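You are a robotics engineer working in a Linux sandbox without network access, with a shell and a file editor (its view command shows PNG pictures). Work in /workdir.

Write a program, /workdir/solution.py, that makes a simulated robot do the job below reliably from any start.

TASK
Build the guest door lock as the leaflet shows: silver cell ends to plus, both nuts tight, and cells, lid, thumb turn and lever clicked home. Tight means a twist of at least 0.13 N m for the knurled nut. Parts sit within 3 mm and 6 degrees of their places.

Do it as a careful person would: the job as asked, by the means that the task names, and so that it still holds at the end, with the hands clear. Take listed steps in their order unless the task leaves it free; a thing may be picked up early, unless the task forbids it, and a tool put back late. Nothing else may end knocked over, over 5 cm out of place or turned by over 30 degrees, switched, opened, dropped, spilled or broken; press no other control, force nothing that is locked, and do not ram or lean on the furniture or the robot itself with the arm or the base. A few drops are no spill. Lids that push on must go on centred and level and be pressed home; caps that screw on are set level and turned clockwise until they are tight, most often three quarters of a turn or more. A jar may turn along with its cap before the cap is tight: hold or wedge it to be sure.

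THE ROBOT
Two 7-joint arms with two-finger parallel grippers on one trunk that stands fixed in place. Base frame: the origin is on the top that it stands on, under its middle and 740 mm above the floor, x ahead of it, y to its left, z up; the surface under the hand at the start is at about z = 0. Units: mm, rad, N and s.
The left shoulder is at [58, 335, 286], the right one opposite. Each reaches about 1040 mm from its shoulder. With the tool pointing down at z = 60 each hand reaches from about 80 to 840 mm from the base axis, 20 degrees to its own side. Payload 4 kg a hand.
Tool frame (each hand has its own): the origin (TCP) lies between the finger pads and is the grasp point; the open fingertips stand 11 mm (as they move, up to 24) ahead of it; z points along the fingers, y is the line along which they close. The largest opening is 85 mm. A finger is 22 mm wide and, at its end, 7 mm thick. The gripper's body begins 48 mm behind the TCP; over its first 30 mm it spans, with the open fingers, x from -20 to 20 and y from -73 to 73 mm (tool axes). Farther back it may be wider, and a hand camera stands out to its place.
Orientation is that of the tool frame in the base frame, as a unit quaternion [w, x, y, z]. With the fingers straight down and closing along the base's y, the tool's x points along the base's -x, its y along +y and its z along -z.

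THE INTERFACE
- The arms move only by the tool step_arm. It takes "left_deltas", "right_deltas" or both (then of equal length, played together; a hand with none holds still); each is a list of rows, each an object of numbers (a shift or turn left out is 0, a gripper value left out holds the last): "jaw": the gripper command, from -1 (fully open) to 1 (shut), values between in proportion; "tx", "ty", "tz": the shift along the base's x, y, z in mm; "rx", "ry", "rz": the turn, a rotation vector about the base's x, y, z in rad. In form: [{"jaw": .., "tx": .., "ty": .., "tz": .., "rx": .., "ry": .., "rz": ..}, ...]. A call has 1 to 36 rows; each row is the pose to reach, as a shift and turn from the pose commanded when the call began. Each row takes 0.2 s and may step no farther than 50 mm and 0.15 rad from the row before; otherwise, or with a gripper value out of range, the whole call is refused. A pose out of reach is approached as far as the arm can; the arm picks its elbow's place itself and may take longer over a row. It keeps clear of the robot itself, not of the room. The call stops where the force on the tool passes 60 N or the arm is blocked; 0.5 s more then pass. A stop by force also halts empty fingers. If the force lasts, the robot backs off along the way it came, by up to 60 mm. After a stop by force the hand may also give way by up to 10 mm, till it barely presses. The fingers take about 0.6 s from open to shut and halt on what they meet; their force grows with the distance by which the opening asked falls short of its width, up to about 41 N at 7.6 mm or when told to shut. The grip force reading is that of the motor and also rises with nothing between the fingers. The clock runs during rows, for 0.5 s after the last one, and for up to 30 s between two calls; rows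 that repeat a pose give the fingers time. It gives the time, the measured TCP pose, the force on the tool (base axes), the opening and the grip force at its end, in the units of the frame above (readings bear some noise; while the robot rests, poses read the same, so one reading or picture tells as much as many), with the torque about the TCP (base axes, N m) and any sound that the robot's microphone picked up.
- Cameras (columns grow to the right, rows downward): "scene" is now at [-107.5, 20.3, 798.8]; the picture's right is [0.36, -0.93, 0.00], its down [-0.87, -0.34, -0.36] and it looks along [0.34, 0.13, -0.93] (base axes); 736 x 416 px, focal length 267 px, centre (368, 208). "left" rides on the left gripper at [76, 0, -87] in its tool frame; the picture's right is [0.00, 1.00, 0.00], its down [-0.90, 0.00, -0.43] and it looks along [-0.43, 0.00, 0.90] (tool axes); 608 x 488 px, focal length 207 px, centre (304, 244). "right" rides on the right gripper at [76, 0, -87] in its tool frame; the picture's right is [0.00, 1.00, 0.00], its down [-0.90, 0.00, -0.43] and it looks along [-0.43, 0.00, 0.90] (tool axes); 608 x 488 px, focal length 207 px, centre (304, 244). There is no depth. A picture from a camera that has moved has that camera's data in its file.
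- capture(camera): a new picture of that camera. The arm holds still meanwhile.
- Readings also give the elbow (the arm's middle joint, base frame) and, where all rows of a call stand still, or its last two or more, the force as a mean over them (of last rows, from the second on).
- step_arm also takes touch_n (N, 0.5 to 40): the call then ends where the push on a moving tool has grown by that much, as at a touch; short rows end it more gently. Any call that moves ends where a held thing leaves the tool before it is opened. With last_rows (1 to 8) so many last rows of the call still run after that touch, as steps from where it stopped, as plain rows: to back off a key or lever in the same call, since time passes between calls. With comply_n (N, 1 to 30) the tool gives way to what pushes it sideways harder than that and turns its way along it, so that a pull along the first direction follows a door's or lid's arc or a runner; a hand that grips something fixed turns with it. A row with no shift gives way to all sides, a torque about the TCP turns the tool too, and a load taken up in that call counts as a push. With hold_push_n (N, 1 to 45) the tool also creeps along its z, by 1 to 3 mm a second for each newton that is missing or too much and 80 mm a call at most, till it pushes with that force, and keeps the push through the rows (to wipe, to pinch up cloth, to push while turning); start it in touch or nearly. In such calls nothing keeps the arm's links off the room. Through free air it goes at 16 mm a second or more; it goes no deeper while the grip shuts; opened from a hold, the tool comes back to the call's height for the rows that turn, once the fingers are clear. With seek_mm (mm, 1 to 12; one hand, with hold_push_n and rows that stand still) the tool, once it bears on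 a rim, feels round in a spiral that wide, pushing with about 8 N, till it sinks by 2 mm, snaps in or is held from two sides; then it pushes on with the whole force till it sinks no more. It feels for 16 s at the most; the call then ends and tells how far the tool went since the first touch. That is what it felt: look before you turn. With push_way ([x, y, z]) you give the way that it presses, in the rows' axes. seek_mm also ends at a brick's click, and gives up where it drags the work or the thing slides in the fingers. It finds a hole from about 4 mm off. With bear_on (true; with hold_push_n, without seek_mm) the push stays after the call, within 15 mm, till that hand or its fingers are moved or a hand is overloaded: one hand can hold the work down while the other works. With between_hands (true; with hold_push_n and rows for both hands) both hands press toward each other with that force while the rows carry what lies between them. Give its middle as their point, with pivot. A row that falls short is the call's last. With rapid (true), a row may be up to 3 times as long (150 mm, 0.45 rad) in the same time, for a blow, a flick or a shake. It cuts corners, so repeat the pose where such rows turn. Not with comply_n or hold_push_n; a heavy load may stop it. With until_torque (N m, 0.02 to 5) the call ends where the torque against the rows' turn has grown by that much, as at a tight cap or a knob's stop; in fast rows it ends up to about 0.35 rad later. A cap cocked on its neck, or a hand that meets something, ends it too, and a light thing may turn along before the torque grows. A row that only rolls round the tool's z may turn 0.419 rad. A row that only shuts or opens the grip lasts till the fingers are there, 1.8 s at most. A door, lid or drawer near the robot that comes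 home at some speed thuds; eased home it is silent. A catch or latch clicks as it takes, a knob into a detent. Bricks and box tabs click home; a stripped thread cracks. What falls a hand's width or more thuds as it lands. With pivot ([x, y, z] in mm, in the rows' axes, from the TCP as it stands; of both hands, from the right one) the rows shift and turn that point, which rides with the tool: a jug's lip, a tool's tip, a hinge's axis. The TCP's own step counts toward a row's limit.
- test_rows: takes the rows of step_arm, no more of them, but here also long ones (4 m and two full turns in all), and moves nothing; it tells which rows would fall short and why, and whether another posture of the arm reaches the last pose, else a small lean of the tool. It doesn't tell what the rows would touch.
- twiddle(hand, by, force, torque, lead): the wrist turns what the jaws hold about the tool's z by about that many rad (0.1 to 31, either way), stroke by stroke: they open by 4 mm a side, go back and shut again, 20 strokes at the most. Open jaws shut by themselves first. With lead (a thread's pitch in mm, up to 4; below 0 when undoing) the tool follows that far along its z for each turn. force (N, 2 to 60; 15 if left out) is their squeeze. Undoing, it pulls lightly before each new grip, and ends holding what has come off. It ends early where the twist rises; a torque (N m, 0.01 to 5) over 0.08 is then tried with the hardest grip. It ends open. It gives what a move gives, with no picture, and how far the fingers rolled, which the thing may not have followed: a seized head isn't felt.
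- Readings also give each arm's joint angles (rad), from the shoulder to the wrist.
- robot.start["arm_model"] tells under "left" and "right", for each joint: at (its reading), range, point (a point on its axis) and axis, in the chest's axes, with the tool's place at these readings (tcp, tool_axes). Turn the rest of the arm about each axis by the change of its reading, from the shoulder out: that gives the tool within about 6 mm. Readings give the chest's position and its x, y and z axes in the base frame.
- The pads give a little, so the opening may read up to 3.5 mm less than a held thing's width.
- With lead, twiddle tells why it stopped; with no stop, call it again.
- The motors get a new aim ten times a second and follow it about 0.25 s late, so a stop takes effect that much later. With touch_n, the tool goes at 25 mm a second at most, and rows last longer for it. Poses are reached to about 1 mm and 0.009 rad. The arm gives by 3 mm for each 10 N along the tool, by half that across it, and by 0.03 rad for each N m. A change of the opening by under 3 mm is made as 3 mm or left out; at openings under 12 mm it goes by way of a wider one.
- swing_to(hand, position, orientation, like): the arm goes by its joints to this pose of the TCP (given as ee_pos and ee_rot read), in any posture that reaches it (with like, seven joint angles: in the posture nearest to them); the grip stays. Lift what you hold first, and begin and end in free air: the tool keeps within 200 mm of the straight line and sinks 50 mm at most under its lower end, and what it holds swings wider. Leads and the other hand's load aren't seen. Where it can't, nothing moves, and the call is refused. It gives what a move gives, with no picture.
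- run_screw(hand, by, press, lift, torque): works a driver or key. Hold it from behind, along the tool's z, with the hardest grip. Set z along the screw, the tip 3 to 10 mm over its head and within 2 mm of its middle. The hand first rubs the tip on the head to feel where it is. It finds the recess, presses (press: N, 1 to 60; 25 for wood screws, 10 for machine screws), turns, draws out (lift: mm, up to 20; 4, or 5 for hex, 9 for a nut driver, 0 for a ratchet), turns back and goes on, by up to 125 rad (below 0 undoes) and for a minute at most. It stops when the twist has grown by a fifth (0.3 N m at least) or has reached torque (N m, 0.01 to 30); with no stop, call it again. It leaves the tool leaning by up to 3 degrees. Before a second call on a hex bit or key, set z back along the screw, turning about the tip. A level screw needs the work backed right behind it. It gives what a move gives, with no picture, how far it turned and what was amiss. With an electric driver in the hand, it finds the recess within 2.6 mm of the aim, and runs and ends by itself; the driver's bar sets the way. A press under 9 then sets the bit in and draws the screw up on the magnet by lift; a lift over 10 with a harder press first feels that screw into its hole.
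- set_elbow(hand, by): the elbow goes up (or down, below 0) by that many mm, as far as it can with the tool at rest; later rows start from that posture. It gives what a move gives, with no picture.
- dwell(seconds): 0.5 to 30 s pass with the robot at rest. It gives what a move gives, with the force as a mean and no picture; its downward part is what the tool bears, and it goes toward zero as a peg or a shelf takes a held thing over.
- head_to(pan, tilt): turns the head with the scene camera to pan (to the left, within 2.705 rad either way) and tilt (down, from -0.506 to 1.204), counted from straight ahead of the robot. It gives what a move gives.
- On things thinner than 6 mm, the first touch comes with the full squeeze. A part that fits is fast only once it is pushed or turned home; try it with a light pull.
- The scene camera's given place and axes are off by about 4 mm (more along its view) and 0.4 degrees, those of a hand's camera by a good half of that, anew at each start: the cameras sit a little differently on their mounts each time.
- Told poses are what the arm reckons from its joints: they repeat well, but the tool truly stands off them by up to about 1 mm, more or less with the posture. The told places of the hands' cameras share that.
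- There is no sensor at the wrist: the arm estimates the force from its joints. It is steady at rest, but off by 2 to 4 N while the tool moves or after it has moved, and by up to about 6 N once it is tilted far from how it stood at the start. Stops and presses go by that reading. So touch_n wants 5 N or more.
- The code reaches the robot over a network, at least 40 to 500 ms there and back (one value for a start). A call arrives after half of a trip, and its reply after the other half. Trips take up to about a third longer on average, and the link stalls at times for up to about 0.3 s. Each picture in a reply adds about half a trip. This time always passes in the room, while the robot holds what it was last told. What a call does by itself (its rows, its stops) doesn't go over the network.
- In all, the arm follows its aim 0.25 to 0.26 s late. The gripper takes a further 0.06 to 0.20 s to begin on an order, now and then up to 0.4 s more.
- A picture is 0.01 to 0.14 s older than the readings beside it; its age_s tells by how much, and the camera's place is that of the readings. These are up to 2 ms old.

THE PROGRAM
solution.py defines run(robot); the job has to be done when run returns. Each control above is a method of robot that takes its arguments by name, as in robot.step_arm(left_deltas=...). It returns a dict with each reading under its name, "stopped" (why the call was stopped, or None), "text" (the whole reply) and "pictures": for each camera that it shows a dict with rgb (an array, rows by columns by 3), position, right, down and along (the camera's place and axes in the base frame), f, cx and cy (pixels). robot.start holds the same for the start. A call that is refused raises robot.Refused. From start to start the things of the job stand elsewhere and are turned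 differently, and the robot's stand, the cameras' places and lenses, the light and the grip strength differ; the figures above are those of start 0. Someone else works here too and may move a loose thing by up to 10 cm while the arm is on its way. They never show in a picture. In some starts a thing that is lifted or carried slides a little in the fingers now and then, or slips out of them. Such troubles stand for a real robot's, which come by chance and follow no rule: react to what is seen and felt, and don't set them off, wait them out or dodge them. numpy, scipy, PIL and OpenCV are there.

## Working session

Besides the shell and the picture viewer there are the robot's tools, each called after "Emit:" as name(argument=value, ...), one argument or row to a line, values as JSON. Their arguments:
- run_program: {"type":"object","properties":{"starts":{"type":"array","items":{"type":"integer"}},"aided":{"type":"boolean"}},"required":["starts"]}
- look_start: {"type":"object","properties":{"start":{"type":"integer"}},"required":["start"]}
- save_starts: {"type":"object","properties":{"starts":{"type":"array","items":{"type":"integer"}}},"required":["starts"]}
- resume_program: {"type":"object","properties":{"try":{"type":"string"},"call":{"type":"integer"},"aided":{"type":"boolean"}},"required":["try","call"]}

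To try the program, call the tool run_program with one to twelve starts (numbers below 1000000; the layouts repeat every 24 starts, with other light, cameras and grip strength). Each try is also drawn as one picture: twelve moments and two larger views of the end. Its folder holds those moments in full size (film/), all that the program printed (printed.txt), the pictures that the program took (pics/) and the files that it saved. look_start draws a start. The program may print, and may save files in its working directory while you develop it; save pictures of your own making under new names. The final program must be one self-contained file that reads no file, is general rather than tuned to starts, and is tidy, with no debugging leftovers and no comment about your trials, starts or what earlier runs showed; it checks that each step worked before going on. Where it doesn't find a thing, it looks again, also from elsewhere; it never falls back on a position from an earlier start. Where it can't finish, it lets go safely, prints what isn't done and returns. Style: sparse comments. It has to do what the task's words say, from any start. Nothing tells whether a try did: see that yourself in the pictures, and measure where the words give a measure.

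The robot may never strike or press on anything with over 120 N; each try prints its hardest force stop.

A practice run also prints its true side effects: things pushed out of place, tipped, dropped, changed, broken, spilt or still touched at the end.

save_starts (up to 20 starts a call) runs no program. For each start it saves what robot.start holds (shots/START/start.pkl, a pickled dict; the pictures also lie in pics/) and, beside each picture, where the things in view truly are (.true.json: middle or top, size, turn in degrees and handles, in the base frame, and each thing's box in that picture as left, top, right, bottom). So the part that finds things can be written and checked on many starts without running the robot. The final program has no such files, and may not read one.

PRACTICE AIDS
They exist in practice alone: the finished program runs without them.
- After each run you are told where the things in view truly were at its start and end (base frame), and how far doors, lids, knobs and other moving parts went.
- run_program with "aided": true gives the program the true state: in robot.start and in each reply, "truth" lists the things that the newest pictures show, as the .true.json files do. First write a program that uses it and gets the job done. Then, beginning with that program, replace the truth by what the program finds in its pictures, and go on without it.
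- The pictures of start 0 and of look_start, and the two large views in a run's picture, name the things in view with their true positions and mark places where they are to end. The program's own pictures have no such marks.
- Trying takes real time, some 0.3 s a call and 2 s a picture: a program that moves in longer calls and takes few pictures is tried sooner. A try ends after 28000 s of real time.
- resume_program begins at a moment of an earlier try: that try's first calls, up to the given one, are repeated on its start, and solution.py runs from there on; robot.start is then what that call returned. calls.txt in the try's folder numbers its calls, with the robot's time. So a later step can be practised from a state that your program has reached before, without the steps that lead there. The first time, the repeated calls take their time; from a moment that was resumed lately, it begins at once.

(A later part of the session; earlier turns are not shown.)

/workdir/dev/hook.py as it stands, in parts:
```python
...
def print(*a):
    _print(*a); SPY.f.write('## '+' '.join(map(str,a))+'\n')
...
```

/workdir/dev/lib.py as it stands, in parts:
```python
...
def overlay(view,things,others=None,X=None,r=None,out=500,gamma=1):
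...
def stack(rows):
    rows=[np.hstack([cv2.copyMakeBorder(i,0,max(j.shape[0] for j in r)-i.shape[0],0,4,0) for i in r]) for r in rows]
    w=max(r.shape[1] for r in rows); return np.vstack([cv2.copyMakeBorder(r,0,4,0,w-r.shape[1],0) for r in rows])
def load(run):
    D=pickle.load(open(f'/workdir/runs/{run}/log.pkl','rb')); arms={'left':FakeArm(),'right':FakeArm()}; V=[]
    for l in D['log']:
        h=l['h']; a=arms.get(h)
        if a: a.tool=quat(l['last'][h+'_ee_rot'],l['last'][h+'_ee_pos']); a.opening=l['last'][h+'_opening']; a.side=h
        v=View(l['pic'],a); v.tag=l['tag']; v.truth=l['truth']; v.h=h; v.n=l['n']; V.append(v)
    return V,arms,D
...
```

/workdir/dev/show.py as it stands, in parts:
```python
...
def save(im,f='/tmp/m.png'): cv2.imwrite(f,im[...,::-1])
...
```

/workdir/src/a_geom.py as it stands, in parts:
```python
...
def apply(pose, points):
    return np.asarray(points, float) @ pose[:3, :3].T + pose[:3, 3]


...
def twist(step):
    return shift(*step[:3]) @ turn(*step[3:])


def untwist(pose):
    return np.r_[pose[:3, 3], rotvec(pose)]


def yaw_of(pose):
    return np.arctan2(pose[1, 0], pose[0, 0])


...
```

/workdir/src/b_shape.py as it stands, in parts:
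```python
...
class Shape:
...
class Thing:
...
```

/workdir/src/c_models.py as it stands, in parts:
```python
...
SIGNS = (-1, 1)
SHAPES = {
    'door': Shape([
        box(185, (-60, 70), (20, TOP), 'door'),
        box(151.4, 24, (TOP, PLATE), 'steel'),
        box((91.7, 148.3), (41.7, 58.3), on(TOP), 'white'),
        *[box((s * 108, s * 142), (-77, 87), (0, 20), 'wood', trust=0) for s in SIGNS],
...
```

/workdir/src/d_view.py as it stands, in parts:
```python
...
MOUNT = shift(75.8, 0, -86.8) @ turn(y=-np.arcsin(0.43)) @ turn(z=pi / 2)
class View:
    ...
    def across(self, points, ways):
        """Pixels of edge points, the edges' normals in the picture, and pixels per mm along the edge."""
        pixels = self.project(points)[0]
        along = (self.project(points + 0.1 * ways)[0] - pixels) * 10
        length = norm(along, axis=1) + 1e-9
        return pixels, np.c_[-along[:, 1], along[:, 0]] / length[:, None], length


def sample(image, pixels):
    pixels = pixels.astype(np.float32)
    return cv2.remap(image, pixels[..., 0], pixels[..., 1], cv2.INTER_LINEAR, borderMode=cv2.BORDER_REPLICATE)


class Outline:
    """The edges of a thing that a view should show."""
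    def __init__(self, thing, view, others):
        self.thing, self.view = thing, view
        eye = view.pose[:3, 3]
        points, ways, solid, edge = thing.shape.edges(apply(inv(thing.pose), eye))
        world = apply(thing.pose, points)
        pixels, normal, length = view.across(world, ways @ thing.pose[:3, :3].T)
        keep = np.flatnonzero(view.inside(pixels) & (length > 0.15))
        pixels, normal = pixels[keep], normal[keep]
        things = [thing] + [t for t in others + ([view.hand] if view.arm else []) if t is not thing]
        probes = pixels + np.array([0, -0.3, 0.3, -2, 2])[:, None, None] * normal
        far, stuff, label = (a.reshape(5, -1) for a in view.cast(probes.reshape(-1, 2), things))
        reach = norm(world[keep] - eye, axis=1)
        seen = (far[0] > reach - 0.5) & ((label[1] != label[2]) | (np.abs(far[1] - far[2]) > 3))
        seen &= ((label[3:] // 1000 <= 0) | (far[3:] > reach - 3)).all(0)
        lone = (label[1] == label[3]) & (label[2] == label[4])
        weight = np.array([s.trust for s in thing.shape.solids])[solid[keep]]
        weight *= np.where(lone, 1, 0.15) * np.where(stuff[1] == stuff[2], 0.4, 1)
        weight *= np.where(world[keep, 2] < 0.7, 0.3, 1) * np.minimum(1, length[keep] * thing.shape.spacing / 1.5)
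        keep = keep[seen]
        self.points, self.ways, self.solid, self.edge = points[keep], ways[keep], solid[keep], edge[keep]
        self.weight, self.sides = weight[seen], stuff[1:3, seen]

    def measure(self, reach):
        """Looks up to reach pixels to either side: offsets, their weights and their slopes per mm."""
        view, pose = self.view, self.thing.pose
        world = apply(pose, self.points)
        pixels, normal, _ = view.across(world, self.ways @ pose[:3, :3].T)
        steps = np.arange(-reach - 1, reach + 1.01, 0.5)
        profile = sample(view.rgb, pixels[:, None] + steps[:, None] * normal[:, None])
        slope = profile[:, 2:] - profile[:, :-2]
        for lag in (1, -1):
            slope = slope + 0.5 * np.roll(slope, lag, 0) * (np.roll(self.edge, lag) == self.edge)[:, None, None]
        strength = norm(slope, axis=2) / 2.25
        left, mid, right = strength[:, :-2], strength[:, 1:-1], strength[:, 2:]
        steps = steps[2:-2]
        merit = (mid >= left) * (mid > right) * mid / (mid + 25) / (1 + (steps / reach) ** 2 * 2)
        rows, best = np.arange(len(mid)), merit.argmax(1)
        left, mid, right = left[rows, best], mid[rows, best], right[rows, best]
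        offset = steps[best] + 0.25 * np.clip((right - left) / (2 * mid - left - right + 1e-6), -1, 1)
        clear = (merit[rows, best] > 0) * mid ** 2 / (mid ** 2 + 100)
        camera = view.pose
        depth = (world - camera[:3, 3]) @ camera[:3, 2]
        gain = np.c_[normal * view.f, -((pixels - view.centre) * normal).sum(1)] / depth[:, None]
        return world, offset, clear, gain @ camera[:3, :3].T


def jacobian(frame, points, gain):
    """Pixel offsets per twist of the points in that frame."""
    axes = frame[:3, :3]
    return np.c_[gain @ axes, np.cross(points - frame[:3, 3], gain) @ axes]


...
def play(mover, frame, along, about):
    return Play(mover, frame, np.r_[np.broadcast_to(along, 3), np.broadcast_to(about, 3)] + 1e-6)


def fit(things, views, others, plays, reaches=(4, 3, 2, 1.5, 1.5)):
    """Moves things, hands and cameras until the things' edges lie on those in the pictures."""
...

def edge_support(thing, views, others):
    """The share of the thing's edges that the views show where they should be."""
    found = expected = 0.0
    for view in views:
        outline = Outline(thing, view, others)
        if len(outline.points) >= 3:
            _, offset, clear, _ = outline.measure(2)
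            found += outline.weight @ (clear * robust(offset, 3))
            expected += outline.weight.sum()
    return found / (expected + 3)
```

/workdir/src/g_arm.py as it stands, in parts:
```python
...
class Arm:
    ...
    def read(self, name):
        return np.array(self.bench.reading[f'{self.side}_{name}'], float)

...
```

View /tmp/m.png

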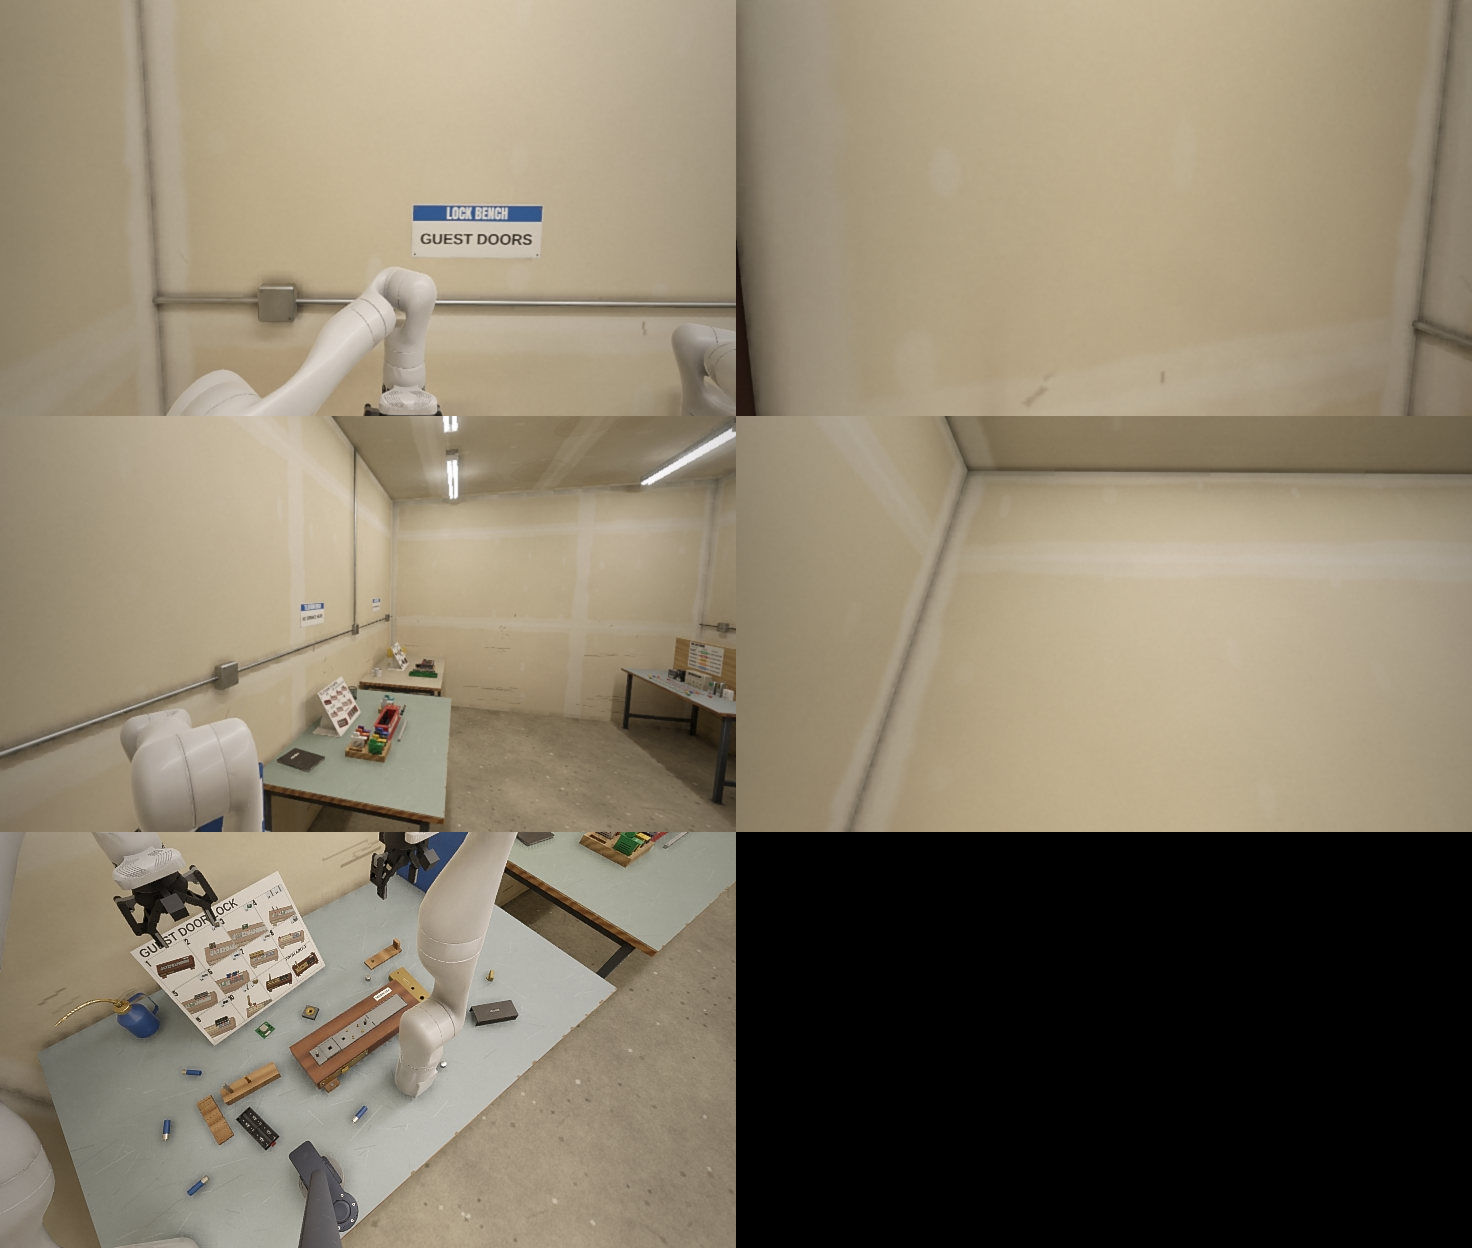

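```bash
cd /workdir; python3 - <<'EOF'
s=open('src/d_view.py').read()
a=s.index("    def measure(self, reach):"); b=s.index("def jacobian")
s=s[:a]+'''    def profile(self, reach):
        """The points, the edge strength every half pixel to either side of them, and their pixels per mm."""
        view, pose = self.view, self.thing.pose
        world = apply(pose, self.points)
        pixels, normal, _ = view.across(world, self.ways @ pose[:3, :3].T)
        steps = np.arange(-reach - 1, reach + 1.01, 0.5)
        colours = sample(view.rgb, pixels[:, None] + steps[:, None] * normal[:, None])
        slope = colours[:, 2:] - colours[:, :-2]
        for lag in SIGNS:
            slope = slope + 0.5 * np.roll(slope, lag, 0) * (np.roll(self.edge, lag) == self.edge)[:, None, None]
        camera = view.pose
        depth = (world - camera[:3, 3]) @ camera[:3, 2]
        gain = np.c_[normal * view.f, -((pixels - view.centre) * normal).sum(1)] / depth[:, None]
        return world, norm(slope, axis=2) / 2.25, gain @ camera[:3, :3].T

    def measure(self, reach):
        """The points, how far off the best edge within reach is and how clear, and their pixels per mm."""
        world, strength, gain = self.profile(reach)
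        left, mid, right = strength[:, :-2], strength[:, 1:-1], strength[:, 2:]
        steps = np.arange(-reach, reach + 0.01, 0.5)
        merit = (mid >= left) * (mid > right) * mid / (mid + 25) / (1 + (steps / reach) ** 2 * 2)
        rows, best = np.arange(len(mid)), merit.argmax(1)
        left, mid, right = left[rows, best], mid[rows, best], right[rows, best]
        offset = steps[best] + 0.25 * np.clip((right - left) / (2 * mid - left - right + 1e-6), -1, 1)
        return world, offset, (merit[rows, best] > 0) * mid ** 2 / (mid ** 2 + 100), gain


'''+s[b:]
s=s.replace("weight = np.array([s.trust for s in thing.shape.solids])[solid[keep]]","weight = np.array([s.trust for s in thing.shape.solids], float)[solid[keep]]")
s=s.replace('''def edge_support(''','''def sweep(thing, views, others, frame, spans, count=13):
    """Tries the thing on a grid of twists in the frame and leaves it where its edges fit best."""
    axes = [np.linspace(-s, s, count) if s else [0.0] for s in spans]
    grid = np.array(list(itertools.product(*axes)))
    score = np.zeros(len(grid))
    for view in views:
        outline = Outline(thing, view, others)
        if len(outline.points) < 3:
            continue
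        world, strength, gain = outline.profile(24)
        merit = uniform_filter1d(strength ** 2 / (strength ** 2 + 150), 3, axis=1)
        rows = np.arange(0, len(world), len(world) // 400 + 1)
        at = np.rint(2 * grid @ jacobian(frame, world, gain)[rows].T).astype(int) + merit.shape[1] // 2
        score += merit[rows, np.clip(at, 0, merit.shape[1] - 1)] @ outline.weight[rows]
    score *= 1 - 0.03 * ((grid / np.maximum(spans, 1e-9)) ** 2).sum(1)
    thing.pose = frame @ twist(grid[score.argmax()]) @ inv(frame) @ thing.pose


def edge_support(''')
open('src/d_view.py','w').write(s)
EOF
cd dev; ./p <<'EOF'
import time
for run,p0 in (('007_start10',(285,-343)),('007_start4',(238,-8))):
  V,arms,D=load(run)
  for h in ('right','left'):
    d=Thing('door',deg(*p0,-91))
    vs=[v for v in V if v.h==h and v.tag=='door']; t0=time.time()
    sweep(d,vs,[],d.pose,(14,14,0,0,0,.05),17); print(d.pose[:3,3],np.degrees(yaw_of(d.pose)),time.time()-t0)
    P=lambda:[play(d,d.pose,(10,10,0),(0,0,.05)),play(arms[h].camera,MOUNT,(2,2,3),.004)]
    st=fit([d]+[v.hand for v in vs],vs,[],P()+[play(v.hand,v.hand.pose,.4,.001) for v in vs],(8,6,5,4,3,2,1.5,1.5))
    print(run,h,len(vs),d.pose[:3,3],np.degrees(yaw_of(d.pose)),untwist(inv(MOUNT)@arms[h].mount)*[1,1,1,1e3,1e3,1e3],edge_support(d,vs,[]),time.time()-t0); print(st[2:]*[1,1,1,1e3,1e3,1e3])
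V,arms,D=load('007_start10'); arms['right'].mount=MOUNT@twist([-.9,-.7,5.2,0,-.0013,.0039])
d=Thing('door',deg(294,-350,-90.36),Shape([s._replace(trust=1) for s in SHAPES['door'].solids]))
save(stack([[overlay(V[3],[d],X=apply(d.pose,[0,-60,30]),r=200,out=900),overlay(V[21],[d],X=apply(d.pose,[125,75,20]),r=50,out=450),overlay(V[23],[d],X=apply(d.pose,[125,75,20]),r=50,out=450)]]))
EOF
```

```text
[ 295.32 -353.68    0.  ] -89.9257041341297 0.12496376037597656
007_start10 right 4 [ 294.79 -350.92    0.  ] -90.14782279454595 [-1.38 -0.8   5.31 -0.77  2.44  3.31] 0.6869082309236596 1.1470332145690918
[[-0.29  1.2   0.4  -0.73 -0.23 -0.64]
 [-0.2  -0.17 -0.03  0.48 -1.15  0.91]
 [-0.37  0.66  0.73 -0.45  0.14  0.35]
 [ 0.34 -0.24  0.58  0.1   0.92 -0.6 ]]
[ 295.38 -350.18    0.  ] -89.56760551217295 0.05887770652770996
007_start10 left 2 [ 294.99 -350.19    0.  ] -90.15354482577703 [-0.77 -0.38  0.1  -3.55 -0.95  4.81] 0.7202984149795274 0.44642186164855957
[[-0.13 -0.06  0.79  0.74 -0.56 -0.03]
 [-0.05  0.12  0.66 -0.54  0.3  -0.03]]
[246.9   0.6   0. ] -89.56760551217295 0.11023736000061035
007_start4 right 4 [245.07  -0.6    0.  ] -90.2690174284994 [ 0.32  0.86  3.66 -0.68 -6.5  -0.47] 0.7475049938280972 1.165973424911499
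[[-0.29  0.03  0.79  0.57 -0.54  0.13]
 [ 0.12 -0.31  0.6   0.21  0.3   0.02]
 [-0.07  0.21  0.44  0.38 -0.14 -0.13]
 [-0.06 -0.1   0.59 -0.54  0.22 -0.34]]
[245.15   0.63   0.  ] -89.56760551217295 0.11068487167358398
007_start4 left 4 [245.18  -0.19   0.  ] -90.18347779813007 [-0.05 -1.62  1.41 -2.   -4.18  2.15] 0.7592577740864391 1.1665656566619873
[[-0.26  0.04  0.38  0.79 -0.2  -0.02]
 [ 0.29 -0.06  0.4  -0.15 -0.57 -0.34]
 [-0.3   0.33  0.28  0.04 -0.56 -0.37]
 [ 0.   -0.1   0.53 -0.22  0.94  0.41]]
```

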